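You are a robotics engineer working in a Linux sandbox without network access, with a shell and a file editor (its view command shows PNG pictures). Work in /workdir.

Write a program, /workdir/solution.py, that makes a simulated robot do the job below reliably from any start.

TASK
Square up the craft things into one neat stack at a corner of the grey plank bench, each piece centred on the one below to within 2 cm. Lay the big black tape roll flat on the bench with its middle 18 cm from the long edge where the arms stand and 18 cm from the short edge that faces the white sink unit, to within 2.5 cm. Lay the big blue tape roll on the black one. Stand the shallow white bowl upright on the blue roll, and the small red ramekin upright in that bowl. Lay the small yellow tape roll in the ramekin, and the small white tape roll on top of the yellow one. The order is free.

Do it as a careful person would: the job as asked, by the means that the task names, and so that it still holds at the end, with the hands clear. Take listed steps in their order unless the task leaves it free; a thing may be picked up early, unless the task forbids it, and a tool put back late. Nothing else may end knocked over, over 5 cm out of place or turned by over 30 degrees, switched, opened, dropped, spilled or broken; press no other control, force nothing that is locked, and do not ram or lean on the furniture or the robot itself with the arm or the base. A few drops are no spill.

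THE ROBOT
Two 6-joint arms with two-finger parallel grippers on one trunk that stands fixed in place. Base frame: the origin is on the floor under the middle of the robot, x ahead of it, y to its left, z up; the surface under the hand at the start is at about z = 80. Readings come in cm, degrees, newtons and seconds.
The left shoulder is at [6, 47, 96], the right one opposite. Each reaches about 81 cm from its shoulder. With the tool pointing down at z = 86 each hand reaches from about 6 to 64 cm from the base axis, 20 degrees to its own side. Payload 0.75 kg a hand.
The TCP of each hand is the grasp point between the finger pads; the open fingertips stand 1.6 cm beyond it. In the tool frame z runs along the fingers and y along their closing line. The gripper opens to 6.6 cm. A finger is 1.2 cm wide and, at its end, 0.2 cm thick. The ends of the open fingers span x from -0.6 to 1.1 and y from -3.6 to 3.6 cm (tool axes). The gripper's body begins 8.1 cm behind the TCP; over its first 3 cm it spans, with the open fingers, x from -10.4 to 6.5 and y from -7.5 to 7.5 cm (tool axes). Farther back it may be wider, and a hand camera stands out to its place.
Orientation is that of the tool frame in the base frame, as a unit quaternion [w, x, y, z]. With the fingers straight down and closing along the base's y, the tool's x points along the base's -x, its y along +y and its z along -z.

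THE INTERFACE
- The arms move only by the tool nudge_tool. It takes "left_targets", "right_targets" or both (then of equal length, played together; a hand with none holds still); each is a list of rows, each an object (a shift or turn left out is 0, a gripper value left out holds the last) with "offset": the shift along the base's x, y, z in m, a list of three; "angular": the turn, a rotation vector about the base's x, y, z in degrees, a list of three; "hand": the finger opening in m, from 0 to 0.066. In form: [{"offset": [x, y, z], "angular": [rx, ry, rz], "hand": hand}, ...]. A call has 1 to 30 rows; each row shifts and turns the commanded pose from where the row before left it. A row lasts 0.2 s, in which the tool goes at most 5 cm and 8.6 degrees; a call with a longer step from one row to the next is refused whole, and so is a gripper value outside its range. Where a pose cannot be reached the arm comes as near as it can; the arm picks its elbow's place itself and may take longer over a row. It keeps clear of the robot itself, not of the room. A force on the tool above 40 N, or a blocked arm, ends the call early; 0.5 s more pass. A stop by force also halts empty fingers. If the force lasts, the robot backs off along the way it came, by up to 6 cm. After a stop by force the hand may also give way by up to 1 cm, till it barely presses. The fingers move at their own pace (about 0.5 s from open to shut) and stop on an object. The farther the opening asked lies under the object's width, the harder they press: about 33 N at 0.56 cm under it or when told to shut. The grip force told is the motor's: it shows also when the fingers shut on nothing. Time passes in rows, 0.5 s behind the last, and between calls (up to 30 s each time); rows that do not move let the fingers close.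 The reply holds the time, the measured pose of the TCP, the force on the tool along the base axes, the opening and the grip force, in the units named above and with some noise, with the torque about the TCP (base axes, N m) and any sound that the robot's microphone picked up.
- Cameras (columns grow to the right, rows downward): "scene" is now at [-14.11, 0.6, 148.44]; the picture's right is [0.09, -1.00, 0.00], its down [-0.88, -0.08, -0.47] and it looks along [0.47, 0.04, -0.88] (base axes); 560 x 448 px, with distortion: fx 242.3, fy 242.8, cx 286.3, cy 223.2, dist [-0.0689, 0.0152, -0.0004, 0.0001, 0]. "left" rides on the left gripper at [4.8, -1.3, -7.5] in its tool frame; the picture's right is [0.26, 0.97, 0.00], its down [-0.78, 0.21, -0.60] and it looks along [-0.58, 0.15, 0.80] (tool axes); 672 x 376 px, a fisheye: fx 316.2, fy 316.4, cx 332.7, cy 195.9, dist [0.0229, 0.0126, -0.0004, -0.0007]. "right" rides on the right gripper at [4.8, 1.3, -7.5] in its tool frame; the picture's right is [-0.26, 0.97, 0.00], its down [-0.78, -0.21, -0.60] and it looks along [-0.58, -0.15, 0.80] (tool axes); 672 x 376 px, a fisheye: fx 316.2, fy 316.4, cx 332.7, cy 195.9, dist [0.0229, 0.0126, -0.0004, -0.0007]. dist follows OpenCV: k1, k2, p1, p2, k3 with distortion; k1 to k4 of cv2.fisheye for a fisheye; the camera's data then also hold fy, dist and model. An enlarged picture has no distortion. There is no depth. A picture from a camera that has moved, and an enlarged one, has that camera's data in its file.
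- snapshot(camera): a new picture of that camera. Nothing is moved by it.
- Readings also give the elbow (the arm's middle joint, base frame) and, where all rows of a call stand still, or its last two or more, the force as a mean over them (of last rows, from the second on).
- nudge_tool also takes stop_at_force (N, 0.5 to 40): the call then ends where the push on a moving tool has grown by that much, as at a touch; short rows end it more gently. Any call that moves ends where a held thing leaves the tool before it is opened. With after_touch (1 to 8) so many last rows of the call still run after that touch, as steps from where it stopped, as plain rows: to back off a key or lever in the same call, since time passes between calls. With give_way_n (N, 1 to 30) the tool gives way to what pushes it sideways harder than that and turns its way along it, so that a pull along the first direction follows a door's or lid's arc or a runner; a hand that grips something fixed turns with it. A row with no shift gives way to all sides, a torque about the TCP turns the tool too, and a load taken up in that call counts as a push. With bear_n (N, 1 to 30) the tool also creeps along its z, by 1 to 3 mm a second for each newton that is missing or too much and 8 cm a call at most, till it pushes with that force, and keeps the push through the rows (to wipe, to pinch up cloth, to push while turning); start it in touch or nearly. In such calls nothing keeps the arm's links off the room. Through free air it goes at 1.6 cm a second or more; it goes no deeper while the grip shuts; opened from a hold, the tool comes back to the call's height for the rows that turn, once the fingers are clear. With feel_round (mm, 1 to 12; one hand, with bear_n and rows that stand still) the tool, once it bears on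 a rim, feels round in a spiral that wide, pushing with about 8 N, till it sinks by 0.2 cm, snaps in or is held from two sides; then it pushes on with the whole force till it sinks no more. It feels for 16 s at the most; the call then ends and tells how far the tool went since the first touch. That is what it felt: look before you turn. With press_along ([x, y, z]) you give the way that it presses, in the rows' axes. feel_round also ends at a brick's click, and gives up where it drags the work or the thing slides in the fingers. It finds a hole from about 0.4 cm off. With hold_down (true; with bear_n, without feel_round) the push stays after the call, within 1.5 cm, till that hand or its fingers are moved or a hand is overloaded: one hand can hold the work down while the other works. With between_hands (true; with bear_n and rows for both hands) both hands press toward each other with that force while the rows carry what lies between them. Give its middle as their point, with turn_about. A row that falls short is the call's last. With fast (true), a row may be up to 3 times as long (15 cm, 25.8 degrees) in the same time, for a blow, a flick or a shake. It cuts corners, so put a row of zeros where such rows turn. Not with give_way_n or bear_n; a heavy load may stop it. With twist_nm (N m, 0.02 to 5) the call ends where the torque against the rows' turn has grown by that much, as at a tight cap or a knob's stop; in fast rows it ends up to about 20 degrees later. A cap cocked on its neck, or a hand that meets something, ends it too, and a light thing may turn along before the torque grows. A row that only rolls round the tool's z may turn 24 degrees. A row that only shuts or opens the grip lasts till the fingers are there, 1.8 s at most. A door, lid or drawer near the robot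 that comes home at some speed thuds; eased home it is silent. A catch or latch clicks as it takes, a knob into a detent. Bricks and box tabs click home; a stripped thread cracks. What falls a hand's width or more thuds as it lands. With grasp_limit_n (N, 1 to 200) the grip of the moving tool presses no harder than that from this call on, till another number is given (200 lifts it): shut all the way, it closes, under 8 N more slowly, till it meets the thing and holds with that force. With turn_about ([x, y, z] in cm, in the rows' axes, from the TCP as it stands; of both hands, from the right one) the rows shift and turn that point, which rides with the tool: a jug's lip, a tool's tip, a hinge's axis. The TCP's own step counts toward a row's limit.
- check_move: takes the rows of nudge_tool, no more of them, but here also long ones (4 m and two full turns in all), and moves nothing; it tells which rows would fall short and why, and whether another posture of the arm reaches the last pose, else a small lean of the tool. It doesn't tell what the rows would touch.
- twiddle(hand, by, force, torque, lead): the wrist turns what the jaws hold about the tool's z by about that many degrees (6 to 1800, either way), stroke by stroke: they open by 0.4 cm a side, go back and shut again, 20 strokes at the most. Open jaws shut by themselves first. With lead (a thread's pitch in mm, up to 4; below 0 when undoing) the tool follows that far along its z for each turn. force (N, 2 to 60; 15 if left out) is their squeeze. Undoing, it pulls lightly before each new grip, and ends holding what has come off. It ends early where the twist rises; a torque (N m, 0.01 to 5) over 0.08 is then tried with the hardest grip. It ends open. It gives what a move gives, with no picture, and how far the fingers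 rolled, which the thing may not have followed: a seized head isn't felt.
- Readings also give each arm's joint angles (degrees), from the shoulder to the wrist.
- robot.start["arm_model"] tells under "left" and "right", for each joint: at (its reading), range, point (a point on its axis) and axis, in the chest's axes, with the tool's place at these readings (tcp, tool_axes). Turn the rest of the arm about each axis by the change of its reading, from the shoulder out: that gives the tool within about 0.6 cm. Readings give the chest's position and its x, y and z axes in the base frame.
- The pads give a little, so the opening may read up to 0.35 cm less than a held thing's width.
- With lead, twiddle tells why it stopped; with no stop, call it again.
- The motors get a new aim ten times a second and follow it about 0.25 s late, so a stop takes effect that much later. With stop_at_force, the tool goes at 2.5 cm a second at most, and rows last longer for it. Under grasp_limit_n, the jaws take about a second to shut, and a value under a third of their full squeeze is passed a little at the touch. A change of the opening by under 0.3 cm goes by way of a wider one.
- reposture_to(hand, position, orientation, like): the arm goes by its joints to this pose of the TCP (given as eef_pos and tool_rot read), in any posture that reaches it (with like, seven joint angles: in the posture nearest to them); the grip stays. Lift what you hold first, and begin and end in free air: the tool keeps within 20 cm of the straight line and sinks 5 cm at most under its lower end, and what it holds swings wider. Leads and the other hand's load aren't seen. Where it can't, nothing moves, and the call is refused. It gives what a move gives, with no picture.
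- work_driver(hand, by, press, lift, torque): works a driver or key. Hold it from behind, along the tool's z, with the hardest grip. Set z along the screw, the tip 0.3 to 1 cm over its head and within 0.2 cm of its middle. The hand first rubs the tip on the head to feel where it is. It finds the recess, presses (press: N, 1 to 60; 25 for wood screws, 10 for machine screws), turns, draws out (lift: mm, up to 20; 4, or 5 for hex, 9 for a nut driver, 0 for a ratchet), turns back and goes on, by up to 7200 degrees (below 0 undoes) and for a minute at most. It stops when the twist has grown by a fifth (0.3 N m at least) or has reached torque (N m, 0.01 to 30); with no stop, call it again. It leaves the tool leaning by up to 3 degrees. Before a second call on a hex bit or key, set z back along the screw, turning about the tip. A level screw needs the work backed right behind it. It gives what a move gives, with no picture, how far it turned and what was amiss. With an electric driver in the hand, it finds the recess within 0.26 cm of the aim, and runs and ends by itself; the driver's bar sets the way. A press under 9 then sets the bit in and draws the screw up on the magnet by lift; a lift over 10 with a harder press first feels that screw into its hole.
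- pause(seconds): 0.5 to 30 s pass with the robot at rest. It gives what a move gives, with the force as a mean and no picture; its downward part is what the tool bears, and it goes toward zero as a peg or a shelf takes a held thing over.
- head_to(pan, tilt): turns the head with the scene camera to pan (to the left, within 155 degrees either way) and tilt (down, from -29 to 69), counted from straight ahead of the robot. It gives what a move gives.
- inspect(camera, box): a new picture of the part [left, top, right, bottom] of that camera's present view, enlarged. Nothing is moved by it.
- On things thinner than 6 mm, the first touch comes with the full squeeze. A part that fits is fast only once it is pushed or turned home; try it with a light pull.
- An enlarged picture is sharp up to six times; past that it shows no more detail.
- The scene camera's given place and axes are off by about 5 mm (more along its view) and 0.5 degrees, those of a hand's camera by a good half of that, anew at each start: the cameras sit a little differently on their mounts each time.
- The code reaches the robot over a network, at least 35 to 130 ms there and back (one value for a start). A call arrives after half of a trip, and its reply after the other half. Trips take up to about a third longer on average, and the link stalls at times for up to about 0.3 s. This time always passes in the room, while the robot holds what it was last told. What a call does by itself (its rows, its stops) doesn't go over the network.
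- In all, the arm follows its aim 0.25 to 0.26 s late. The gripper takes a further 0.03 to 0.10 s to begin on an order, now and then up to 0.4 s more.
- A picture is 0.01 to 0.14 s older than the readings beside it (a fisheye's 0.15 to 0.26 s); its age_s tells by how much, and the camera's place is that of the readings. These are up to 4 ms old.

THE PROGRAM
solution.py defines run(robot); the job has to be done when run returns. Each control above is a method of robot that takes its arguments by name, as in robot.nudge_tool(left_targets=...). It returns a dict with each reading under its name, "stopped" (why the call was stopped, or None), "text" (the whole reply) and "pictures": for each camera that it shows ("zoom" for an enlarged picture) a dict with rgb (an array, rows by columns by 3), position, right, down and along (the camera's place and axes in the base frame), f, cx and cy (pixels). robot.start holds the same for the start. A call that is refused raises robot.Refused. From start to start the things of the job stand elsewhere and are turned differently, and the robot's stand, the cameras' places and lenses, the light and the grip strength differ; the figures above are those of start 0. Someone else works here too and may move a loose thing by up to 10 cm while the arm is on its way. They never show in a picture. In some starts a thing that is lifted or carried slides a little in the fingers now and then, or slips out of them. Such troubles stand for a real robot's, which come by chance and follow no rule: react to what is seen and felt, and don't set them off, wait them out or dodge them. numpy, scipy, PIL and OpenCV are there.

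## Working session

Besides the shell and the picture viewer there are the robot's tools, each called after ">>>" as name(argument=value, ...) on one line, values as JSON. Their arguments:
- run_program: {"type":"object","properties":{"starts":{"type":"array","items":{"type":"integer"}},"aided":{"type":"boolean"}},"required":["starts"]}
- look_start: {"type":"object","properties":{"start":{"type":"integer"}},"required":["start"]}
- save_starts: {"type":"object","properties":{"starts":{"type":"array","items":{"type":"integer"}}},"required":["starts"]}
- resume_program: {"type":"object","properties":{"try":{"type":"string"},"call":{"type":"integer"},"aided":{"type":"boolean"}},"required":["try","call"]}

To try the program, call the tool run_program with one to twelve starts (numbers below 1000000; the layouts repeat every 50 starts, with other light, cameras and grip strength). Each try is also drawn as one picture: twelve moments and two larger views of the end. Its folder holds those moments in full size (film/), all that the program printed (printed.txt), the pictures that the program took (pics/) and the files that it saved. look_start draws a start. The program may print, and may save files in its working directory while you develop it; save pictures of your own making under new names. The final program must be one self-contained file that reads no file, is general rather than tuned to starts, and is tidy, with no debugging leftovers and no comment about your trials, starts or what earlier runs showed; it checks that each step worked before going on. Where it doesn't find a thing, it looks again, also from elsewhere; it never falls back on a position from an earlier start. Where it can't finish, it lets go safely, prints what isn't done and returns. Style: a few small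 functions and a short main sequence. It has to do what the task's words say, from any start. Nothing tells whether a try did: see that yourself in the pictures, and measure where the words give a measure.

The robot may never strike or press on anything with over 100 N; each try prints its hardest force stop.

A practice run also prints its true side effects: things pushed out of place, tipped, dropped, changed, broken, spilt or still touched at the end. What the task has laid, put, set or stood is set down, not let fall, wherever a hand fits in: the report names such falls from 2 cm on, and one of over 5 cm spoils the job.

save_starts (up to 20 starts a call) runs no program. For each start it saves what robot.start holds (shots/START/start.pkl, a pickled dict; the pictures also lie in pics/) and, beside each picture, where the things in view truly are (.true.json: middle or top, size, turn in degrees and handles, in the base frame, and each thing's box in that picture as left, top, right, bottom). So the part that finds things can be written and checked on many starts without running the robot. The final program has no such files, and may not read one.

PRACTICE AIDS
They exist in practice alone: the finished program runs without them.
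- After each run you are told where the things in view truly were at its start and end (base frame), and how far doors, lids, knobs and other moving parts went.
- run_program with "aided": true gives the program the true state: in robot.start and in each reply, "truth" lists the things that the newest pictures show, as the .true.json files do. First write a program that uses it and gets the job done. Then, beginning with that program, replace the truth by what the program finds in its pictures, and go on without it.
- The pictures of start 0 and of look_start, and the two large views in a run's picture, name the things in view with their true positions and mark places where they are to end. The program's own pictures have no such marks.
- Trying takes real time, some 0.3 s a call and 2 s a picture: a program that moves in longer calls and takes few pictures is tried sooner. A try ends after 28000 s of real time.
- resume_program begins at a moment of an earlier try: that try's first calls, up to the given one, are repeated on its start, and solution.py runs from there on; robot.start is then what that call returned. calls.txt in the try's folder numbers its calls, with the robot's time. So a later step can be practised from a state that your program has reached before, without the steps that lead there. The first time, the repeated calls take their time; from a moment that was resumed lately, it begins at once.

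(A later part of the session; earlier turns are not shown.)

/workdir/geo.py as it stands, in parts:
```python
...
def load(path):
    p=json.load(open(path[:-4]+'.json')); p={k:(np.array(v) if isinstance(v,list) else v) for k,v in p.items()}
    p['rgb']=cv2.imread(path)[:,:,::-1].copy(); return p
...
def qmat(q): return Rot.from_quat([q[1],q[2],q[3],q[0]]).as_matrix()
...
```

```bash
cd /workdir && cat > kin.py <<'EOF'
import numpy as np
from scipy.spatial.transform import Rotation as Rot
J=[0,1,3,4,5,6]
class Kin:
    def __init__(s,m,chest=(0,0,96.)):
        s.at=np.array(m['at'])[J]; s.pt=np.array(m['point'])[J]+chest; s.ax=np.array(m['axis'])[J]; s.ax/=np.linalg.norm(s.ax,axis=1)[:,None]
        s.tcp=np.array(m['tcp'])+chest; s.R=Rot.from_matrix(np.array(m['tool_axes']).T)
    def fk(s,q):
        p,R=s.tcp,s.R
        for i in range(5,-1,-1):
            r=Rot.from_rotvec(s.ax[i]*np.radians(q[i]-s.at[i])); p=r.apply(p-s.pt[i])+s.pt[i]; R=r*R
        return p,R
    def tw(s,a,b): return np.r_[b[0]-a[0],np.degrees((b[1]*a[1].inv()).as_rotvec())]
    def ik(s,p,R,q):
        q=np.array(q,float)
        for _ in range(8):
            f=s.fk(q); Jm=np.array([s.tw(f,s.fk(q+.01*e))/.01 for e in np.eye(6)]).T
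            q+=np.linalg.solve(Jm,s.tw(f,(p,R)))
        return q
EOF
python3 -c "
from kin import *
from geo import qmat
import pickle
np.set_printoptions(suppress=True,linewidth=200)
for st in (0,3):
  S=pickle.load(open(f'shots/{st}/start.pkl','rb'))
  K={a:Kin(S['arm_model'][a]) for a in ('left','right')}; prev={a:K[a].at for a in K}
  for rec in pickle.load(open(f'runs/007_start{st}/log.pkl','rb')):
    a=rec['side'];r=rec['r'];k=K[a]; q=np.array(r[a+'_joint angles'])[J]
    c=k.ik(rec['cmd'][0],Rot.from_matrix(rec['cmd'][1]),q); q2=k.ik(np.array(r[a+'_eef_pos']),Rot.from_matrix(qmat(r[a+'_tool_rot'])),q)
    if st==0 or rec['tag'] in('pos','a','park'): print(st,a[0],'%-7s'%rec['tag'],q.round(),'dq',(q-prev[a]).round(1),'lag',(c-q2).round(2),'chk %.2f'%abs(q2-q).max()); prev[a]=q
    prev[a]=q
"
```

```text
0 r park    [  5. -30. 105.   1. 104.   6.] dq [-44.8 -37.1  30.7   0.7   5.4 -44.5] lag [ 0.71 -0.79  1.61 -0.58 -0.64  0.46] chk 0.12
0 l a       [54. 16. 74.  1. 92. -0.] dq [  0.1  -9.5  14.6   0.8  -4.1 -53.6] lag [ 0.54 -1.55  1.19 -0.93 -1.23  0.18] chk 0.10
0 l tilt3   [54. 13. 77.  1. 88. -1.] dq [ 0.  -2.1  2.9  0.1 -3.9 -0.5] lag [ 0.56 -1.67  1.43 -1.03 -1.47  0.65] chk 0.11
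0 l tilt6   [54. 11. 80.  1. 84. -1.] dq [ 0.  -2.2  3.2  0.  -4.   0. ] lag [ 0.52 -1.55  1.27 -1.03 -1.37  0.65] chk 0.05
0 l tilt9   [54.  9. 84.  1. 80. -1.] dq [ 0.  -2.1  3.   0.1 -3.8  0.1] lag [ 0.51 -1.41  1.12 -1.09 -1.38  0.64] chk 0.10
0 l tilt12  [54.  7. 86.  1. 76. -1.] dq [ 0.  -2.   2.9  0.1 -4.  -0.2] lag [ 0.45 -1.42  1.22 -1.05 -1.53  0.63] chk 0.15
0 l tilt15  [54.  5. 90.  1. 72. -1.] dq [ 0.  -2.   3.1 -0.1 -4.3  0. ] lag [ 0.48 -1.34  1.06 -1.13 -1.22  0.78] chk 0.05
0 l tilt12  [54.  5. 88.  1. 75. -1.] dq [ 0.   0.  -2.   0.1  3.5  0. ] lag [ 0.51  0.45  0.22 -1.13 -0.71  0.8 ] chk 0.08
0 l tilt9   [54.  7. 85.  1. 79. -1.] dq [ 0.   1.8 -2.7  0.   3.6  0. ] lag [ 0.53  0.68 -0.12 -1.16 -0.28  0.78] chk 0.04
0 l tilt6   [54.  9. 82.  1. 83. -1.] dq [-0.1  2.2 -3.2 -0.1  4.3  0. ] lag [ 0.55  0.55  0.11 -1.1  -0.61  0.74] chk 0.05
0 l tilt3   [54. 11. 79.  1. 87. -1.] dq [ 0.   1.9 -2.9  0.   3.7  0. ] lag [ 0.55  0.72 -0.   -1.04 -0.38  0.79] chk 0.06
0 l tilt0   [54. 13. 76.  1. 91. -1.] dq [ 0.   2.3 -3.  -0.1  4.   0. ] lag [ 0.54  0.59 -0.06 -0.97 -0.43  0.69] chk 0.08
0 l tilt-3  [54. 16. 72.  1. 95. -1.] dq [ 0.1  2.4 -3.5  0.   4.2  0. ] lag [ 0.54  0.44  0.17 -0.97 -0.59  0.8 ] chk 0.10
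0 l tilt-6  [54. 18. 69.  1. 99. -0.] dq [ 0.   2.2 -3.3  0.   4.1  0.4] lag [ 0.52  0.45  0.23 -0.98 -0.73  0.44] chk 0.14
0 l tilt0   [54. 16. 74.  1. 92. -0.] dq [ 0.  -2.4  5.5 -0.1 -7.3  0. ] lag [ 0.51 -1.63  1.26 -0.92 -1.47  0.4 ] chk 0.06
0 l roll3   [55. 15. 74. -2. 92.  1.] dq [ 1.2 -0.1  0.1 -2.6 -0.2  1.1] lag [ 0.69 -1.59  1.29 -1.29 -1.3   0.61] chk 0.18
0 l roll6   [56. 15. 75. -5. 92.  2.] dq [ 1.4 -0.1  0.1 -3.1 -0.2  1.1] lag [ 0.73 -1.4   1.1  -1.24 -0.99  0.97] chk 0.09
0 l roll9   [58. 15. 75. -8. 92.  3.] dq [ 1.3  0.   0.1 -2.8  0.   1.2] lag [ 0.76 -1.24  1.01 -1.32 -0.8   1.11] chk 0.06
0 l roll12  [ 59.  15.  75. -11.  92.   4.] dq [ 1.5  0.   0.3 -3.3  0.1  1.5] lag [ 0.6  -1.11  0.93 -1.05 -0.7   0.82] chk 0.10
0 l roll9   [58. 15. 75. -8. 92.  4.] dq [-1.   0.   0.1  2.6 -0.1 -1. ] lag [ 0.22 -1.2   0.7  -0.69 -0.85  0.57] chk 0.10
0 l roll6   [57. 15. 75. -5. 92.  2.] dq [-1.3 -0.1  0.   2.9  0.  -1.3] lag [ 0.21 -1.27  0.59 -0.59 -0.9   0.49] chk 0.04
0 l roll3   [55. 15. 75. -2. 92.  1.] dq [-1.6  0.  -0.1  3.3 -0.1 -1.2] lag [ 0.39 -1.28  0.55 -0.89 -0.85  0.3 ] chk 0.06
0 l roll0   [54. 15. 75.  1. 92. -0.] dq [-1.4 -0.1  0.   3.1  0.  -1.5] lag [ 0.37 -1.28  0.57 -0.92 -0.87  0.37] chk 0.09
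0 l roll-3  [52. 15. 75.  4. 91. -2.] dq [-1.5  0.   0.1  3.  -0.1 -1.3] lag [ 0.42 -1.1   0.41 -1.02 -0.76  0.37] chk 0.10
0 l roll-6  [51. 15. 75.  7. 92. -3.] dq [-1.3 -0.1  0.   2.8  0.1 -1.2] lag [ 0.43 -1.05  0.58 -0.86 -0.84  0.26] chk 0.05
0 l roll-9  [50. 15. 75. 10. 92. -4.] dq [-1.3  0.   0.   2.9  0.3 -1.2] lag [ 0.32 -0.88  0.66 -0.72 -0.92  0.11] chk 0.03
0 l roll0   [53. 15. 75.  1. 92. -1.] dq [ 3.7  0.  -0.2 -8.3 -0.1  3.2] lag [ 0.82 -1.1   0.63 -1.37 -1.02  0.97] chk 0.10
0 l yaw45   [54. 15. 75.  0. 91. 45.] dq [ 0.6 -0.1  0.4 -1.1 -0.9 45.7] lag [ 0.2  -1.    0.33 -0.31 -0.2   0.17] chk 0.08
0 l yaw90   [54. 15. 75. -1. 91. 90.] dq [ 0.4 -0.1  0.  -1.   0.3 45.4] lag [-0.24 -0.96  0.36  0.75 -0.6  -0.11] chk 0.06
0 l yaw0    [54. 15. 75.  1. 91. -0.] dq [ -0.6  -0.1  -0.3   1.6   0.3 -90.2] lag [ 0.35 -0.84  0.54 -0.93 -0.78  0.15] chk 0.08
0 l yaw-45  [ 54.  15.  74.   1.  93. -46.] dq [ -0.2   0.   -0.8   0.4   1.3 -45.4] lag [ 0.63 -0.86  1.41 -1.37 -2.06  0.51] chk 0.09
0 l pos     [54. 15. 89.  1. 75. -1.] dq [  0.1   0.5  14.9  -0.2 -17.6  44.5] lag [ 0.54  0.97  0.49 -1.17 -0.91  1.  ] chk 0.07
0 l pos     [50. 25. 77.  2. 64. -5.] dq [ -3.4   9.4 -11.8   1.1 -11.2  -3.8] lag [ 0.32  0.53 -0.34 -1.22 -0.93  0.84] chk 0.12
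0 l pos     [51. 25. 80.  4. 45. -6.] dq [  0.6   0.2   3.    1.6 -19.   -0.8] lag [ 0.62  0.4   0.61 -1.85 -0.94  1.8 ] chk 0.09
0 l pos     [ 48.   3. 108.   1.  70.  -6.] dq [ -2.3 -21.5  27.3  -2.5  25.1  -0.6] lag [ 0.56 -0.51  0.52 -1.29 -0.89  1.08] chk 0.12
0 l pos     [ 32.  21.  75.   1.  84. -22.] dq [-16.7  18.1 -32.5  -0.2  14.1 -16.3] lag [ 0.52  0.26  0.35 -1.2  -1.21  0.81] chk 0.12
0 l park    [  5. -30. 105.   1. 105.   5.] dq [-26.7 -50.9  29.5  -0.2  20.6  27.5] lag [ 0.86 -0.9   2.13 -0.93 -1.03  0.97] chk 0.06
0 r a       [50. 20. 67.  1. 94. -0.] dq [ 44.5  49.3 -38.2   0.1 -10.3  -5.7] lag [ 0.44  0.17 -0.11 -0.75 -0.6   0.13] chk 0.08
0 r yaw-45  [50. 20. 67.  0. 93. 45.] dq [ 0.3  0.1 -0.1 -0.5 -0.6 44.9] lag [ 0.2   0.07 -0.13 -0.24  0.15  0.25] chk 0.11
0 r yaw-90  [50. 20. 67. -0. 93. 90.] dq [ 0.4  0.1  0.  -0.8  0.  45.3] lag [-0.23  0.04 -0.12  0.62  0.06 -0.14] chk 0.10
0 r yaw0    [50. 20. 67.  1. 94.  0.] dq [ -0.5   0.   -0.1   1.3   0.5 -89.8] lag [ 0.31 -0.    0.04 -0.81 -0.41 -0.26] chk 0.03
0 r pos     [50. 21. 81.  1. 78. -0.] dq [  0.    1.1  14.4   0.  -16.   -0.6] lag [ 0.39  0.47  0.46 -0.84 -0.8   0.3 ] chk 0.09
0 r pos     [47. 38. 56.  2. 72. -3.] dq [ -2.6  16.8 -25.2   0.9  -5.9  -2.9] lag [ 0.18  0.32 -0.9  -0.92 -0.1   0.37] chk 0.13
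0 r pos     [44. 41. 55.  5. 56. -9.] dq [ -3.6   2.8  -1.    3.6 -15.8  -5.3] lag [ 0.25  0.14 -0.68 -1.41 -0.92  0.88] chk 0.19
0 r pos     [ 44.   9. 101.   1.  71.  -6.] dq [  0.7 -31.2  45.7  -4.3  15.2   2.5] lag [ 0.55 -1.26  0.57 -1.02 -0.68  0.77] chk 0.10
0 r pos     [ 34.  35.  53.   1.  93. -16.] dq [-10.6  25.8 -47.4  -0.1  21.2 -10.2] lag [ 0.17  0.06 -0.24 -0.95 -0.71 -0.13] chk 0.12
3 r park    [  6. -29. 105.   0. 104.   6.] dq [-34.4 -35.6  20.5   0.3  14.4 -34.3] lag [ 0.15 -1.08  1.49 -0.35 -0.37  0.07] chk 0.05
3 l a       [59. 25. 57.  1. 98. -0.] dq [ -2.6   1.8  -1.8   1.2  -0.4 -61.5] lag [ 0.47 -0.25  0.96 -1.12 -1.28  0.14] chk 0.09
3 l pos     [59. 26. 74.  1. 81. -1.] dq [  0.   -0.2  17.7   0.  -18.4  44.3] lag [ 0.56 -0.24  0.96 -1.27 -1.33  0.67] chk 0.11
3 l pos     [55. 35. 60.  3. 71. -5.] dq [ -4.1   9.1 -13.8   1.3  -9.8  -4.4] lag [ 0.4   0.32 -0.4  -1.47 -1.02  0.71] chk 0.04
3 l pos     [55. 35. 64.  4. 52. -7.] dq [  0.1   0.    4.1   1.8 -19.4  -1.5] lag [ 0.66 -0.09  0.12 -1.94 -0.82  1.77] chk 0.20
3 l pos     [55. 12. 96.  1. 73. -5.] dq [  0.3 -22.8  32.1  -3.   21.    2.1] lag [ 0.94 -1.41  0.96 -1.53 -0.76  1.32] chk 0.12
3 l pos     [ 39.  29.  63.   1.  89. -21.] dq [-16.5  16.1 -32.7   0.   16.1 -16. ] lag [ 0.42  0.01  0.93 -1.39 -1.64  0.27] chk 0.06
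3 l park    [  5. -29. 105.   1. 105.   5.] dq [-34.  -58.   41.3  -0.3  16.2  25.5] lag [ 1.34 -0.93  2.17 -1.07 -1.27  1.18] chk 0.12
3 r a       [45.  8. 83.  1. 89. -0.] dq [ 39.1  37.2 -21.9   0.5 -14.9  -6.1] lag [ 0.22  0.79 -0.47 -0.75 -0.63  0.11] chk 0.08
3 r pos     [45. 11. 96.  1. 73. -0.] dq [  0.    2.2  13.4   0.  -15.8  -0.3] lag [ 0.33  0.97  0.24 -0.66 -0.94  0.25] chk 0.10
3 r pos     [43. 26. 76.  2. 64. -3.] dq [ -1.8  14.9 -19.8   0.8  -9.3  -2.4] lag [ 0.29  0.75 -1.12 -0.97 -0.15  0.84] chk 0.13
3 r pos     [40. 29. 76.  4. 47. -8.] dq [ -3.2   3.1  -0.9   2.9 -16.7  -4.8] lag [ 0.17  0.48 -0.94 -0.88 -0.49  0.74] chk 0.15
3 r pos     [ 38.   0. 112.   1.  68.  -8.] dq [ -2.3 -28.1  36.2  -3.6  21.5  -0.3] lag [ 0.37 -1.05  0.5  -0.85 -0.19  0.67] chk 0.06
3 r pos     [ 28.  25.  70.   1.  85. -18.] dq [ -9.7  24.3 -41.4   0.1  16.7  -9.6] lag [ 0.21  0.57 -0.63 -0.94 -0.08  0.28] chk 0.05
```

```bash
cd /workdir && python3 -c "
from kin import *
from geo import qmat
import pickle
np.set_printoptions(suppress=True,linewidth=200)
A=[]
for st in (0,3):
  S=pickle.load(open(f'shots/{st}/start.pkl','rb'))
  K={a:Kin(S['arm_model'][a]) for a in ('left','right')}; prev={a:K[a].at for a in K}
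  for rec in pickle.load(open(f'runs/007_start{st}/log.pkl','rb')):
    a=rec['side'];r=rec['r'];k=K[a]; q=np.array(r[a+'_joint angles'])[J]
    c=k.ik(rec['cmd'][0],Rot.from_matrix(rec['cmd'][1]),q); q2=k.ik(np.array(r[a+'_eef_pos']),Rot.from_matrix(qmat(r[a+'_tool_rot'])),q)
    f=k.fk(q); Jm=np.array([k.tw(f,k.fk(q+.01*e))/.01 for e in np.eye(6)]).T
    tau=-(Jm[:3].T@np.array(r[a+'_force'])*57.3/100+Jm[3:].T@np.array(r[a+'_moment']))
    if rec['tag'] in('pos','a','park','tilt3','tilt9','roll6','yaw90','yaw-45'): print(st,a[0],'%-7s'%rec['tag'],q.round(),'dq',(q-prev[a]).round(1),'lag',(c-q2).round(2),'tau',tau.round(2))
    prev[a]=q
"
```

```text
0 r park    [  5. -30. 105.   1. 104.   6.] dq [-44.8 -37.1  30.7   0.7   5.4 -44.5] lag [ 0.71 -0.79  1.61 -0.58 -0.64  0.46] tau [-0.22  0.17  3.84 -0.26  2.46 -0.1 ]
0 l a       [54. 16. 74.  1. 92. -0.] dq [  0.1  -9.5  14.6   0.8  -4.1 -53.6] lag [ 0.54 -1.55  1.19 -0.93 -1.23  0.18] tau [ 0.38  0.72  5.69  0.22  3.81 -0.04]
0 l tilt3   [54. 13. 77.  1. 88. -1.] dq [ 0.  -2.1  2.9  0.1 -3.9 -0.5] lag [ 0.56 -1.67  1.43 -1.03 -1.47  0.65] tau [-0.09  0.69  5.53 -0.05  3.65  0.02]
0 l tilt9   [54.  9. 84.  1. 80. -1.] dq [ 0.  -2.1  3.   0.1 -3.8  0.1] lag [ 0.51 -1.41  1.12 -1.09 -1.38  0.64] tau [ 0.03  0.8   5.46  0.04  3.41 -0.04]
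0 l tilt9   [54.  7. 85.  1. 79. -1.] dq [ 0.   1.8 -2.7  0.   3.6  0. ] lag [ 0.53  0.68 -0.12 -1.16 -0.28  0.78] tau [-0.13 -1.53 -5.15  0.04 -2.77  0.  ]
0 l tilt3   [54. 11. 79.  1. 87. -1.] dq [ 0.   1.9 -2.9  0.   3.7  0. ] lag [ 0.55  0.72 -0.   -1.04 -0.38  0.79] tau [-0.05 -1.45 -5.24  0.09 -2.99  0.01]
0 l roll6   [56. 15. 75. -5. 92.  2.] dq [ 1.4 -0.1  0.1 -3.1 -0.2  1.1] lag [ 0.73 -1.4   1.1  -1.24 -0.99  0.97] tau [0.17 0.53 4.76 0.16 3.22 0.01]
0 l roll6   [57. 15. 75. -5. 92.  2.] dq [-1.3 -0.1  0.   2.9  0.  -1.3] lag [ 0.21 -1.27  0.59 -0.59 -0.9   0.49] tau [-0.46 -1.56  0.22 -0.11  0.84 -0.04]
0 l yaw90   [54. 15. 75. -1. 91. 90.] dq [ 0.4 -0.1  0.  -1.   0.3 45.4] lag [-0.24 -0.96  0.36  0.75 -0.6  -0.11] tau [ 0.27 -0.61  1.7   0.25  1.52  0.04]
0 l yaw-45  [ 54.  15.  74.   1.  93. -46.] dq [ -0.2   0.   -0.8   0.4   1.3 -45.4] lag [ 0.63 -0.86  1.41 -1.37 -2.06  0.51] tau [-0.19 -1.69 -3.89  0.07 -1.92 -0.06]
0 l pos     [54. 15. 89.  1. 75. -1.] dq [  0.1   0.5  14.9  -0.2 -17.6  44.5] lag [ 0.54  0.97  0.49 -1.17 -0.91  1.  ] tau [ 0.17  2.6   2.55 -0.07  0.27  0.02]
0 l pos     [50. 25. 77.  2. 64. -5.] dq [ -3.4   9.4 -11.8   1.1 -11.2  -3.8] lag [ 0.32  0.53 -0.34 -1.22 -0.93  0.84] tau [-0.86 -1.05 -5.06 -0.09 -3.73  0.03]
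0 l pos     [51. 25. 80.  4. 45. -6.] dq [  0.6   0.2   3.    1.6 -19.   -0.8] lag [ 0.62  0.4   0.61 -1.85 -0.94  1.8 ] tau [-0.05  3.28  3.08 -0.01  0.88  0.04]
0 l pos     [ 48.   3. 108.   1.  70.  -6.] dq [ -2.3 -21.5  27.3  -2.5  25.1  -0.6] lag [ 0.56 -0.51  0.52 -1.29 -0.89  1.08] tau [-0.05  0.28  4.84 -0.2   3.44 -0.05]
0 l pos     [ 32.  21.  75.   1.  84. -22.] dq [-16.7  18.1 -32.5  -0.2  14.1 -16.3] lag [ 0.52  0.26  0.35 -1.2  -1.21  0.81] tau [-0.39 -1.7  -5.44 -0.03 -3.19 -0.  ]
0 l park    [  5. -30. 105.   1. 105.   5.] dq [-26.7 -50.9  29.5  -0.2  20.6  27.5] lag [ 0.86 -0.9   2.13 -0.93 -1.03  0.97] tau [-0.23  0.1   3.74 -0.18  2.47 -0.04]
0 r a       [50. 20. 67.  1. 94. -0.] dq [ 44.5  49.3 -38.2   0.1 -10.3  -5.7] lag [ 0.44  0.17 -0.11 -0.75 -0.6   0.13] tau [ 0.06 -2.45 -6.5   0.03 -3.86 -0.06]
0 r yaw-45  [50. 20. 67.  0. 93. 45.] dq [ 0.3  0.1 -0.1 -0.5 -0.6 44.9] lag [ 0.2   0.07 -0.13 -0.24  0.15  0.25] tau [ 0.22 -0.98 -3.39  0.09 -2.05  0.01]
0 r pos     [50. 21. 81.  1. 78. -0.] dq [  0.    1.1  14.4   0.  -16.   -0.6] lag [ 0.39  0.47  0.46 -0.84 -0.8   0.3 ] tau [ 0.48  3.01  2.9   0.12  0.43 -0.05]
0 r pos     [47. 38. 56.  2. 72. -3.] dq [ -2.6  16.8 -25.2   0.9  -5.9  -2.9] lag [ 0.18  0.32 -0.9  -0.92 -0.1   0.37] tau [-0.04 -3.49 -7.69  0.17 -5.33  0.02]
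0 r pos     [44. 41. 55.  5. 56. -9.] dq [ -3.6   2.8  -1.    3.6 -15.8  -5.3] lag [ 0.25  0.14 -0.68 -1.41 -0.92  0.88] tau [-0.74 -1.92 -6.18  0.09 -4.98  0.03]
0 r pos     [ 44.   9. 101.   1.  71.  -6.] dq [  0.7 -31.2  45.7  -4.3  15.2   2.5] lag [ 0.55 -1.26  0.57 -1.02 -0.68  0.77] tau [ 0.34  0.28  4.89  0.05  3.56 -0.  ]
0 r pos     [ 34.  35.  53.   1.  93. -16.] dq [-10.6  25.8 -47.4  -0.1  21.2 -10.2] lag [ 0.17  0.06 -0.24 -0.95 -0.71 -0.13] tau [-0.49 -3.01 -7.   -0.19 -4.94 -0.03]
3 r park    [  6. -29. 105.   0. 104.   6.] dq [-34.4 -35.6  20.5   0.3  14.4 -34.3] lag [ 0.15 -1.08  1.49 -0.35 -0.37  0.07] tau [-0.15 -0.01  3.77 -0.14  2.21 -0.1 ]
3 l a       [59. 25. 57.  1. 98. -0.] dq [ -2.6   1.8  -1.8   1.2  -0.4 -61.5] lag [ 0.47 -0.25  0.96 -1.12 -1.28  0.14] tau [-0.21 -2.75 -6.39  0.07 -4.19 -0.05]
3 l tilt3   [59. 25. 61.  1. 94. -0.] dq [ 0.  -0.6  3.6 -0.2 -4.2  0. ] lag [ 0.48 -2.07  1.36 -0.99 -1.48  0.07] tau [ 0.61  1.69  6.98  0.08  5.07 -0.02]
3 l tilt9   [59. 20. 69.  1. 84. -1.] dq [ 0.  -2.5  4.2 -0.1 -4.8  0. ] lag [ 0.55 -1.95  1.18 -1.23 -1.24  0.62] tau [ 0.06  1.54  6.74 -0.05  4.57 -0.  ]
3 l tilt9   [59. 17. 70.  1. 83. -1.] dq [ 0.   1.9 -3.5 -0.2  4.2  0. ] lag [ 0.53  0.55 -0.17 -1.19 -0.45  0.65] tau [-0.64 -2.18 -6.49 -0.19 -4.02  0.03]
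3 l tilt3   [59. 22. 63.  1. 92. -1.] dq [ 0.   2.5 -3.9 -0.1  4.4  0. ] lag [ 0.47  0.32 -0.01 -1.11 -0.58  0.46] tau [-0.05 -3.08 -7.13  0.07 -4.38  0.01]
3 l roll6   [61. 27. 57. -5. 98.  1.] dq [ 1.1  0.   0.2 -2.8 -0.1  0.5] lag [ 0.69 -2.07  1.45 -1.33 -1.18  0.69] tau [ 0.26 -1.6   0.46  0.05  1.67  0.09]
3 l roll6   [62. 27. 57. -5. 98.  1.] dq [-1.3  0.   0.   2.9  0.  -0.9] lag [ 0.28 -1.91  1.01 -0.99 -1.01  0.45] tau [-0.63 -0.92  2.11 -0.1   2.39 -0.04]
3 l yaw90   [59. 26. 58. -0. 96. 90.] dq [ 0.4 -0.1  0.  -0.8  0.1 45. ] lag [ 0.01 -1.2  -0.12  0.45  0.14  0.25] tau [-0.   -1.55  1.21  0.03  2.21  0.04]
3 l yaw-45  [ 59.  26.  56.   1.  99. -45.] dq [ -0.1   0.   -1.7   0.1   1.7 -45. ] lag [ 0.51 -1.09  2.22 -1.34 -2.59  0.11] tau [-0.34 -2.5  -6.38 -0.14 -4.28 -0.05]
3 l pos     [59. 26. 74.  1. 81. -1.] dq [  0.   -0.2  17.7   0.  -18.4  44.3] lag [ 0.56 -0.24  0.96 -1.27 -1.33  0.67] tau [ 0.13  1.84  3.25 -0.04  1.38  0.04]
3 l pos     [55. 35. 60.  3. 71. -5.] dq [ -4.1   9.1 -13.8   1.3  -9.8  -4.4] lag [ 0.4   0.32 -0.4  -1.47 -1.02  0.71] tau [-0.18 -2.57 -6.37  0.04 -4.81 -0.02]
3 l pos     [55. 35. 64.  4. 52. -7.] dq [  0.1   0.    4.1   1.8 -19.4  -1.5] lag [ 0.66 -0.09  0.12 -1.94 -0.82  1.77] tau [-0.14  3.14  4.23 -0.22  2.   -0.04]
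3 l pos     [55. 12. 96.  1. 73. -5.] dq [  0.3 -22.8  32.1  -3.   21.    2.1] lag [ 0.94 -1.41  0.96 -1.53 -0.76  1.32] tau [0.36 0.42 5.35 0.09 3.84 0.01]
3 l pos     [ 39.  29.  63.   1.  89. -21.] dq [-16.5  16.1 -32.7   0.   16.1 -16. ] lag [ 0.42  0.01  0.93 -1.39 -1.64  0.27] tau [-0.26 -3.17 -7.18 -0.04 -4.36 -0.07]
3 l park    [  5. -29. 105.   1. 105.   5.] dq [-34.  -58.   41.3  -0.3  16.2  25.5] lag [ 1.34 -0.93  2.17 -1.07 -1.27  1.18] tau [-0.23 -0.58  1.9  -0.27  1.99 -0.01]
3 r a       [45.  8. 83.  1. 89. -0.] dq [ 39.1  37.2 -21.9   0.5 -14.9  -6.1] lag [ 0.22  0.79 -0.47 -0.75 -0.63  0.11] tau [ 0.27 -1.29 -5.06  0.09 -3.41 -0.04]
3 r yaw-45  [45.  8. 83.  0. 89. 45.] dq [ 0.3  0.3 -0.2 -0.7 -0.5 44.8] lag [ 0.04  0.48 -0.21 -0.08 -0.19  0.31] tau [ 0.39 -0.92 -3.48  0.11 -1.84  0.01]
3 r pos     [45. 11. 96.  1. 73. -0.] dq [  0.    2.2  13.4   0.  -15.8  -0.3] lag [ 0.33  0.97  0.24 -0.66 -0.94  0.25] tau [ 0.07  2.18  2.62 -0.09  0.39 -0.04]
3 r pos     [43. 26. 76.  2. 64. -3.] dq [ -1.8  14.9 -19.8   0.8  -9.3  -2.4] lag [ 0.29  0.75 -1.12 -0.97 -0.15  0.84] tau [-0.81 -1.84 -6.11 -0.16 -4.26 -0.01]
3 r pos     [40. 29. 76.  4. 47. -8.] dq [ -3.2   3.1  -0.9   2.9 -16.7  -4.8] lag [ 0.17  0.48 -0.94 -0.88 -0.49  0.74] tau [-0.74 -1.44 -5.33  0.02 -3.68  0.05]
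3 r pos     [ 38.   0. 112.   1.  68.  -8.] dq [ -2.3 -28.1  36.2  -3.6  21.5  -0.3] lag [ 0.37 -1.05  0.5  -0.85 -0.19  0.67] tau [-0.18  0.47  5.28 -0.25  3.43 -0.06]
3 r pos     [ 28.  25.  70.   1.  85. -18.] dq [ -9.7  24.3 -41.4   0.1  16.7  -9.6] lag [ 0.21  0.57 -0.63 -0.94 -0.08  0.28] tau [-0.23 -2.33 -6.52 -0.09 -3.9  -0.03]
```

```bash
cd /workdir && (cat kin.py; cat <<'EOF'
import pickle
def qmat(q): return Rot.from_quat([q[1],q[2],q[3],q[0]])
DOWN=Rot.from_matrix(np.diag([-1.,1,-1]))
def pose(yaw,tilt=0,roll=0): return Rot.from_euler('z',yaw,degrees=True)*Rot.from_euler('y',-tilt,degrees=True)*Rot.from_euler('x',roll,degrees=True)*DOWN
B=np.array([.2,1.0,.55,.25,.45,.25]); LOG=[]
class Arm:
    def __init__(s,robot,side):
        s.robot,s.side=robot,side; s.r=robot.start; s.k=Kin(s.r['arm_model'][side]); s.s=np.zeros(6)
    def cur(s): return np.array(s.r[s.side+'_eef_pos']),qmat(s.r[s.side+'_tool_rot'])
    def q(s): return np.array(s.r[s.side+'_joint angles'])[J]
    def jac(s):
        q=s.q(); f=s.k.fk(q); return np.array([s.k.tw(f,s.k.fk(q+.01*e))/.01 for e in np.eye(6)]).T
    def rel(s,tw,step=3.0):
        d,rv=tw[:3],tw[3:]
        n=int(max(1,np.ceil(np.linalg.norm(d)/step),np.ceil(np.linalg.norm(rv)/8)))
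        rows=[{'offset':list(d/n/100),'angular':list(rv/n)} for _ in range(n)]+[{'offset':[0,0,0]}]
        a=s.cur()
        s.r=s.robot.nudge_tool(**{s.side+'_targets':rows})
        Ji=np.linalg.inv(s.jac())
        s.s=np.clip(s.s+Ji@tw,-B,B)
        LOG.append((s.side,s.q(),Ji@tw,Ji@s.k.tw(a,s.cur())))
    def go(s,p,R,g=0):
        tw=s.k.tw(s.cur(),(np.array(p),R))
        if g:
            Jm=s.jac(); dq=np.linalg.solve(Jm,tw)
            tw=Jm@(dq+g*(np.sign(dq)*B-s.s)*(abs(dq)>.25*B))
        s.rel(tw)
        return s.k.tw(s.cur(),(np.array(p),R))
def run(robot):
    np.set_printoptions(suppress=True,linewidth=200)
    L,R=Arm(robot,'left'),Arm(robot,'right')
    L.go([25,45,112],DOWN)
    rng=np.random.default_rng(1)
    for p,t in (([45,-47,95],0),([60,-47,92],0),([72,-47,90],30)):
        R.go(p,pose(0,t))
        for g in (0,.6,.9):
            E=[]
            for k in range(6):
                goal=p+rng.normal(size=3)*[.5,.5,.3]
                E.append([R.go(goal,pose(0,t),g) for i in range(3)])
            E=np.array(E)
            print(p,g,'rms',np.sqrt((E[...,:3]**2).mean(0)).round(2).tolist(),'max',abs(E[...,:3]).max(0).round(2).tolist(),'rot',np.sqrt((E[:,-1,3:]**2).mean(0)).round(1))
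    pickle.dump(LOG,open('log.pkl','wb'))
EOF
) > solution.py
```

```text
(no output)
```

>>> run_program(starts=[0,3,57])

```text
start 0: the program ran to its end; ended at 179 s after 166 calls; force stops 0; side effects: none; picture: runs/009_start0/film.png
truly, at the start (base frame, cm): duct tape middle [33.2, 4.2, 82.4], turned 131.0 degrees; bench top top [62.5, 52.0, 80.0], turned -90.0 degrees; masking tape middle [54.5, -22.4, 81.2], turned -2.0 degrees; shallow bowl middle [53.2, 24.1, 82.2], turned -1.0 degrees; ramekin middle [58.7, -5.5, 82.3], turned -38.0 degrees; dish top [53.2, 24.1, 80.5], turned -1.0 degrees; insulating tape middle [32.9, 25.5, 80.9], turned 161.0 degrees; ramekin top [58.7, -5.5, 80.8], turned -38.0 degrees; insulating tape middle [33.1, -24.1, 80.9], turned -68.0 degrees
truly, at the end (base frame, cm): duct tape middle [33.2, 4.2, 82.4], turned 131.0 degrees; bench top top [62.5, 52.0, 80.0], turned -90.0 degrees; masking tape middle [54.5, -22.4, 81.2], turned -2.0 degrees; shallow bowl middle [53.2, 24.1, 82.2], turned -1.0 degrees; ramekin middle [58.7, -5.5, 82.3], turned -38.0 degrees; dish top [53.2, 24.1, 80.5], turned -1.0 degrees; insulating tape middle [32.9, 25.5, 80.9], turned 161.0 degrees; insulating tape middle [33.1, -24.1, 80.9], turned -68.0 degrees; funnel middle [98.0, -16.0, 86.2], turned -90.0 degrees; whole plastic bottle middle [55.7, 59.9, 83.1], turned 180.0 degrees
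[45, -47, 95] 0 rms [[0.31, 0.08, 0.33], [0.06, 0.08, 0.37], [0.05, 0.07, 0.11]] max [[0.47, 0.12, 0.68], [0.09, 0.11, 0.74], [0.09, 0.09, 0.23]] rot [0.1 0.2 0.1]
[45, -47, 95] 0.6 rms [[0.12, 0.06, 0.3], [0.03, 0.06, 0.05], [0.1, 0.07, 0.1]] max [[0.23, 0.13, 0.39], [0.05, 0.13, 0.1], [0.16, 0.14, 0.18]] rot [0.1 0.3 0.1]
[45, -47, 95] 0.9 rms [[0.13, 0.06, 0.15], [0.08, 0.06, 0.09], [0.09, 0.05, 0.12]] max [[0.2, 0.11, 0.3], [0.13, 0.12, 0.18], [0.14, 0.09, 0.19]] rot [0.3 0.2 0.3]
[60, -47, 92] 0 rms [[0.11, 0.06, 0.45], [0.05, 0.03, 0.38], [0.06, 0.05, 0.28]] max [[0.21, 0.1, 0.96], [0.09, 0.06, 0.76], [0.12, 0.11, 0.66]] rot [0.1 0.3 0.1]
[60, -47, 92] 0.6 rms [[0.1, 0.08, 0.82], [0.14, 0.07, 0.21], [0.07, 0.05, 0.24]] max [[0.21, 0.16, 1.06], [0.27, 0.14, 0.4], [0.13, 0.09, 0.45]] rot [0.3 0.2 0.3]
[60, -47, 92] 0.9 rms [[0.06, 0.12, 0.44], [0.1, 0.13, 0.08], [0.17, 0.11, 0.25]] max [[0.09, 0.2, 0.64], [0.19, 0.21, 0.12], [0.3, 0.21, 0.44]] rot [0.2 0.3 0.2]
[72, -47, 90] 0 rms [[0.1, 0.16, 1.14], [0.1, 0.06, 0.63], [0.07, 0.11, 0.35]] max [[0.19, 0.31, 2.18], [0.22, 0.12, 1.4], [0.11, 0.21, 0.81]] rot [0.2 0.3 0.1]
[72, -47, 90] 0.6 rms [[0.11, 0.09, 0.78], [0.11, 0.09, 0.15], [0.07, 0.11, 0.3]] max [[0.2, 0.14, 1.37], [0.23, 0.12, 0.21], [0.16, 0.19, 0.41]] rot [0.2 0.3 0.2]
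[72, -47, 90] 0.9 rms [[0.19, 0.11, 0.5], [0.09, 0.13, 0.11], [0.16, 0.11, 0.28]] max [[0.39, 0.22, 0.73], [0.11, 0.25, 0.21], [0.36, 0.21, 0.58]] rot [0.3 0.5 0.3]

start 3: the program ran to its end; ended at 166 s after 166 calls; force stops 0; side effects: none; picture: runs/009_start3/film.png
truly, at the start (base frame, cm): duct tape middle [32.4, -2.3, 82.4], turned -9.0 degrees; bench top top [62.5, 47.0, 80.0], turned -90.0 degrees; masking tape middle [58.3, -23.3, 81.2], turned 161.0 degrees; shallow bowl middle [57.3, 9.1, 82.2], turned -16.0 degrees; ramekin middle [63.5, -7.9, 82.3], turned -76.0 degrees; dish top [57.3, 9.1, 80.5], turned -16.0 degrees; insulating tape middle [42.9, 15.6, 80.9], turned 112.0 degrees; insulating tape middle [28.3, -29.9, 80.9], turned -177.0 degrees
truly, at the end (base frame, cm): duct tape middle [32.4, -2.3, 82.4], turned -9.0 degrees; bench top top [62.5, 47.0, 80.0], turned -90.0 degrees; masking tape middle [58.3, -23.3, 81.2], turned 161.0 degrees; shallow bowl middle [57.3, 9.1, 82.2], turned -16.0 degrees; ramekin middle [63.5, -7.9, 82.3], turned -76.0 degrees; dish top [57.3, 9.1, 80.5], turned -16.0 degrees; insulating tape middle [42.9, 15.6, 80.9], turned 112.0 degrees; insulating tape middle [28.3, -29.9, 80.9], turned -177.0 degrees; funnel middle [98.0, -21.0, 86.2], turned -90.0 degrees; measuring jug middle [87.0, -7.0, 87.2], turned -120.0 degrees; whole plastic bottle middle [55.7, 54.9, 83.1], turned 180.0 degrees
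[45, -47, 95] 0 rms [[0.21, 0.08, 0.32], [0.03, 0.04, 0.38], [0.08, 0.01, 0.19]] max [[0.3, 0.16, 0.6], [0.06, 0.07, 0.57], [0.14, 0.02, 0.38]] rot [0.2 0.4 0.1]
[45, -47, 95] 0.6 rms [[0.09, 0.08, 0.3], [0.07, 0.05, 0.13], [0.08, 0.08, 0.11]] max [[0.15, 0.13, 0.6], [0.14, 0.08, 0.22], [0.09, 0.11, 0.23]] rot [0.2 0.2 0.2]
[45, -47, 95] 0.9 rms [[0.18, 0.11, 0.11], [0.17, 0.12, 0.07], [0.14, 0.1, 0.14]] max [[0.27, 0.2, 0.21], [0.25, 0.26, 0.13], [0.18, 0.17, 0.21]] rot [0.4 0.4 0.5]
[60, -47, 92] 0 rms [[0.17, 0.1, 0.67], [0.11, 0.05, 0.47], [0.08, 0.05, 0.16]] max [[0.35, 0.17, 1.32], [0.19, 0.11, 0.91], [0.14, 0.08, 0.35]] rot [0.2 0.3 0.2]
[60, -47, 92] 0.6 rms [[0.08, 0.09, 0.83], [0.1, 0.03, 0.19], [0.08, 0.04, 0.13]] max [[0.13, 0.2, 1.19], [0.15, 0.05, 0.37], [0.13, 0.05, 0.22]] rot [0.2 0.2 0.3]
[60, -47, 92] 0.9 rms [[0.07, 0.06, 0.58], [0.17, 0.07, 0.2], [0.12, 0.04, 0.1]] max [[0.11, 0.09, 0.67], [0.24, 0.14, 0.48], [0.2, 0.07, 0.18]] rot [0.3 0.3 0.3]
[72, -47, 90] 0 rms [[0.13, 0.09, 1.08], [0.11, 0.06, 0.46], [0.1, 0.11, 0.35]] max [[0.24, 0.15, 1.77], [0.15, 0.13, 0.86], [0.16, 0.17, 0.55]] rot [0.1 0.4 0.3]
[72, -47, 90] 0.6 rms [[0.17, 0.13, 0.52], [0.07, 0.09, 0.47], [0.08, 0.08, 0.17]] max [[0.3, 0.26, 0.72], [0.17, 0.11, 0.76], [0.11, 0.13, 0.26]] rot [0.2 0.3 0.2]
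[72, -47, 90] 0.9 rms [[0.1, 0.12, 0.64], [0.13, 0.1, 0.21], [0.17, 0.14, 0.28]] max [[0.22, 0.19, 0.91], [0.31, 0.17, 0.45], [0.37, 0.26, 0.46]] rot [0.2 0.5 0.2]

start 57: the program ran to its end; ended at 177 s after 166 calls; force stops 0; side effects: none; picture: runs/009_start57/film.png
truly, at the start (base frame, cm): duct tape middle [34.8, 15.1, 82.4], turned -157.0 degrees; bench top top [62.5, 62.0, 80.0], turned -90.0 degrees; masking tape middle [53.2, -11.3, 81.2], turned -86.0 degrees; shallow bowl middle [54.9, 31.2, 82.2], turned 83.0 degrees; ramekin middle [53.8, 2.5, 82.3], turned -162.0 degrees; dish top [54.9, 31.2, 80.5], turned 83.0 degrees; insulating tape middle [40.5, 28.3, 80.9], turned 71.0 degrees; ramekin top [53.8, 2.5, 80.8], turned -162.0 degrees; insulating tape middle [30.2, -14.7, 80.9], turned 39.0 degrees
truly, at the end (base frame, cm): duct tape middle [34.8, 15.1, 82.4], turned -157.0 degrees; bench top top [62.5, 62.0, 80.0], turned -90.0 degrees; masking tape middle [53.2, -11.3, 81.2], turned -86.0 degrees; shallow bowl middle [54.9, 31.2, 82.2], turned 83.0 degrees; ramekin middle [53.8, 2.5, 82.3], turned -162.0 degrees; dish top [54.9, 31.2, 80.5], turned 83.0 degrees; insulating tape middle [40.5, 28.3, 80.9], turned 71.0 degrees; ramekin top [53.8, 2.5, 80.8], turned -162.0 degrees; insulating tape middle [30.2, -14.7, 80.9], turned 39.0 degrees
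[45, -47, 95] 0 rms [[0.24, 0.06, 0.43], [0.09, 0.03, 0.29], [0.1, 0.05, 0.08]] max [[0.37, 0.1, 0.83], [0.13, 0.05, 0.44], [0.2, 0.11, 0.17]] rot [0.1 0.3 0.1]
[45, -47, 95] 0.6 rms [[0.2, 0.03, 0.24], [0.09, 0.04, 0.04], [0.13, 0.09, 0.08]] max [[0.26, 0.08, 0.33], [0.19, 0.06, 0.06], [0.23, 0.2, 0.16]] rot [0.2 0.3 0.1]
[45, -47, 95] 0.9 rms [[0.19, 0.09, 0.11], [0.26, 0.09, 0.14], [0.23, 0.1, 0.1]] max [[0.26, 0.19, 0.24], [0.33, 0.12, 0.32], [0.34, 0.2, 0.2]] rot [0.3 0.6 0.2]
[60, -47, 92] 0 rms [[0.1, 0.09, 0.94], [0.12, 0.02, 0.25], [0.1, 0.05, 0.14]] max [[0.18, 0.12, 1.6], [0.19, 0.03, 0.42], [0.19, 0.08, 0.21]] rot [0.2 0.3 0.2]
[60, -47, 92] 0.6 rms [[0.13, 0.11, 0.45], [0.08, 0.05, 0.18], [0.13, 0.11, 0.23]] max [[0.28, 0.19, 0.71], [0.12, 0.09, 0.29], [0.21, 0.21, 0.4]] rot [0.1 0.3 0.2]
[60, -47, 92] 0.9 rms [[0.17, 0.12, 0.47], [0.13, 0.1, 0.17], [0.13, 0.12, 0.39]] max [[0.26, 0.23, 0.6], [0.23, 0.21, 0.3], [0.23, 0.26, 0.66]] rot [0.3 0.3 0.3]
[72, -47, 90] 0 rms [[0.19, 0.14, 1.13], [0.13, 0.07, 0.59], [0.12, 0.05, 0.36]] max [[0.32, 0.23, 2.22], [0.2, 0.11, 0.94], [0.19, 0.09, 0.82]] rot [0.1 0.4 0.2]
[72, -47, 90] 0.6 rms [[0.15, 0.06, 0.71], [0.15, 0.05, 0.52], [0.09, 0.07, 0.25]] max [[0.25, 0.09, 1.19], [0.18, 0.09, 0.95], [0.14, 0.1, 0.39]] rot [0.2 0.5 0.2]
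[72, -47, 90] 0.9 rms [[0.07, 0.09, 0.51], [0.1, 0.12, 0.34], [0.17, 0.13, 0.44]] max [[0.13, 0.12, 0.6], [0.18, 0.16, 0.58], [0.36, 0.2, 0.71]] rot [0.2 0.4 0.2]
```

```bash
cd /workdir && python3 -c "
import pickle,numpy as np
np.set_printoptions(suppress=True,linewidth=200)
for st in (0,3,57):
  L=pickle.load(open(f'runs/009_start{st}/log.pkl','rb'))[1:]
  for seg in range(3):
    S=L[seg*55+1:(seg+1)*55]
    out=[]
    for j in range(6):
      best=[]
      for b in np.arange(0,2,.05):
        s=0;e=[]
        for _,q,dc,dq in S:
            t=s+dc[j]; s=np.clip(t,-b,b); e.append(t-s-dq[j])
        best.append((np.sqrt(np.mean(np.square(e[4:]))),b))
      out.append('%.2f(%.2f)'%min(best)[::-1])
    print(st,seg,S[0][1].round(),*out)
for _,q,dc,dq in L[112:150]: print(dc[[1,2,4]].round(2),dq[[1,2,4]].round(2))
"
```

```text
0 0 [ 0.  9. 99.  0. 72.  0.] 0.10(0.12) 0.90(0.10) 0.50(0.19) 0.10(0.17) 0.30(0.22) 0.20(0.19)
0 1 [-1. 43. 51.  0. 87. -1.] 0.10(0.05) 1.25(0.18) 0.30(0.38) 0.10(0.15) 0.15(0.35) 0.10(0.23)
0 2 [ 0. 51. 45. -0. 53.  0.] 0.10(0.09) 1.30(0.13) 0.30(0.42) 0.10(0.26) 0.15(0.35) 0.10(0.28)
3 0 [ 0.  9. 99.  0. 71.  0.] 0.15(0.12) 1.00(0.12) 0.50(0.19) 0.10(0.17) 0.25(0.23) 0.10(0.29)
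3 1 [-0. 42. 52. -0. 86. -1.] 0.10(0.06) 1.30(0.17) 0.55(0.38) 0.05(0.17) 0.25(0.27) 0.10(0.21)
3 2 [ 0. 51. 45. -0. 54.  0.] 0.10(0.08) 1.35(0.17) 0.40(0.43) 0.10(0.24) 0.25(0.31) 0.15(0.29)
57 0 [ 0.  9. 99.  0. 72. -0.] 0.10(0.09) 0.90(0.11) 0.50(0.18) 0.10(0.15) 0.20(0.22) 0.15(0.23)
57 1 [-0. 42. 52. -0. 86. -0.] 0.15(0.10) 1.25(0.23) 0.40(0.42) 0.15(0.20) 0.15(0.31) 0.20(0.18)
57 2 [ 0. 51. 45.  0. 53. -0.] 0.10(0.07) 1.30(0.21) 0.45(0.43) 0.10(0.22) 0.10(0.48) 0.15(0.30)
[ 0.04 -0.41  0.97] [ 0.45 -1.34  1.84]
[-0.41  0.93 -0.86] [-0.04  0.14 -0.72]
[-2.95  4.81 -1.59] [-0.97  4.8  -1.91]
[-1.81 -0.31  0.47] [-1.37 -0.37  1.02]
[-0.42  0.03 -0.54] [-0.41 -0.04 -0.75]
[ 0.01  0.94 -0.68] [-0.05  0.1  -0.28]
[ 0.09  0.77 -0.37] [-0.09  1.41 -0.97]
[ 0.18 -0.64  0.59] [-0.01 -0.02  0.03]
[ 0.76 -2.49  1.86] [ 0.06 -2.91  2.71]
[ 0.71  0.39 -0.83] [ 0.05  0.27 -1.15]
[0.66 0.12 0.32] [0.01 0.08 0.18]
[ 2.84 -2.3   0.31] [ 2.88 -2.09  1.09]
[-0.03 -0.23 -0.78] [ 0.03 -0.02 -1.32]
[-0.06 -0.22  0.54] [-0.02 -0.12  0.62]
[-1.54  1.92 -0.56] [ 0.21  0.59 -0.16]
[-1.72  1.27 -0.36] [-0.92  1.29 -0.36]
[-0.77 -0.08  0.03] [-0.68  0.15  0.18]
[-2.72  4.67 -2.37] [-2.49  3.67 -2.02]
[-0.23  0.94 -0.34] [-0.31  1.08 -0.41]
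[ 0.1  -0.83  0.1 ] [-0.06 -0.1  -0.08]
[ 2.14 -2.62  2.22] [ 0.   -2.16  1.84]
[ 1.08 -0.43 -0.04] [ 0.5  -0.28 -0.47]
[ 0.61 -0.2   0.46] [ 1.   -0.64  1.31]
[-0.12  1.02 -1.59] [ 0.05  0.57 -1.81]
[-0.17 -0.83  1.3 ] [-0.02 -0.44  1.52]
[-0.13  0.76 -1.3 ] [ 0.07  0.67 -1.69]
[-1.69  1.09  0.01] [-0.06  0.95 -0.17]
[-0.65 -0.01  0.74] [-0.25  0.03  0.59]
[-0.39 -0.05 -0.83] [-0.21 -0.12 -0.03]
[ 2.26 -2.81  1.21] [ 0.06 -2.24  0.76]
[ 1.07 -0.05 -0.06] [ 0.31 -0.07 -0.38]
[ 0.8  -0.06  0.39] [ 0.9  -0.24  0.43]
[ 2.14 -4.69  2.56] [ 2.21 -4.38  2.86]
[-0.06 -0.32 -0.84] [ 0.08 -0.27 -0.97]
[-0.13 -0.06  1.18] [ 0.02 -0.04  0.97]
[-3.25  3.85 -2.51] [-0.54  1.82 -1.28]
[-1.03  0.95 -0.38] [-1.42  1.66 -0.96]
[ 2.2  -1.69  1.39] [-0.04 -0.43  0.83]
```

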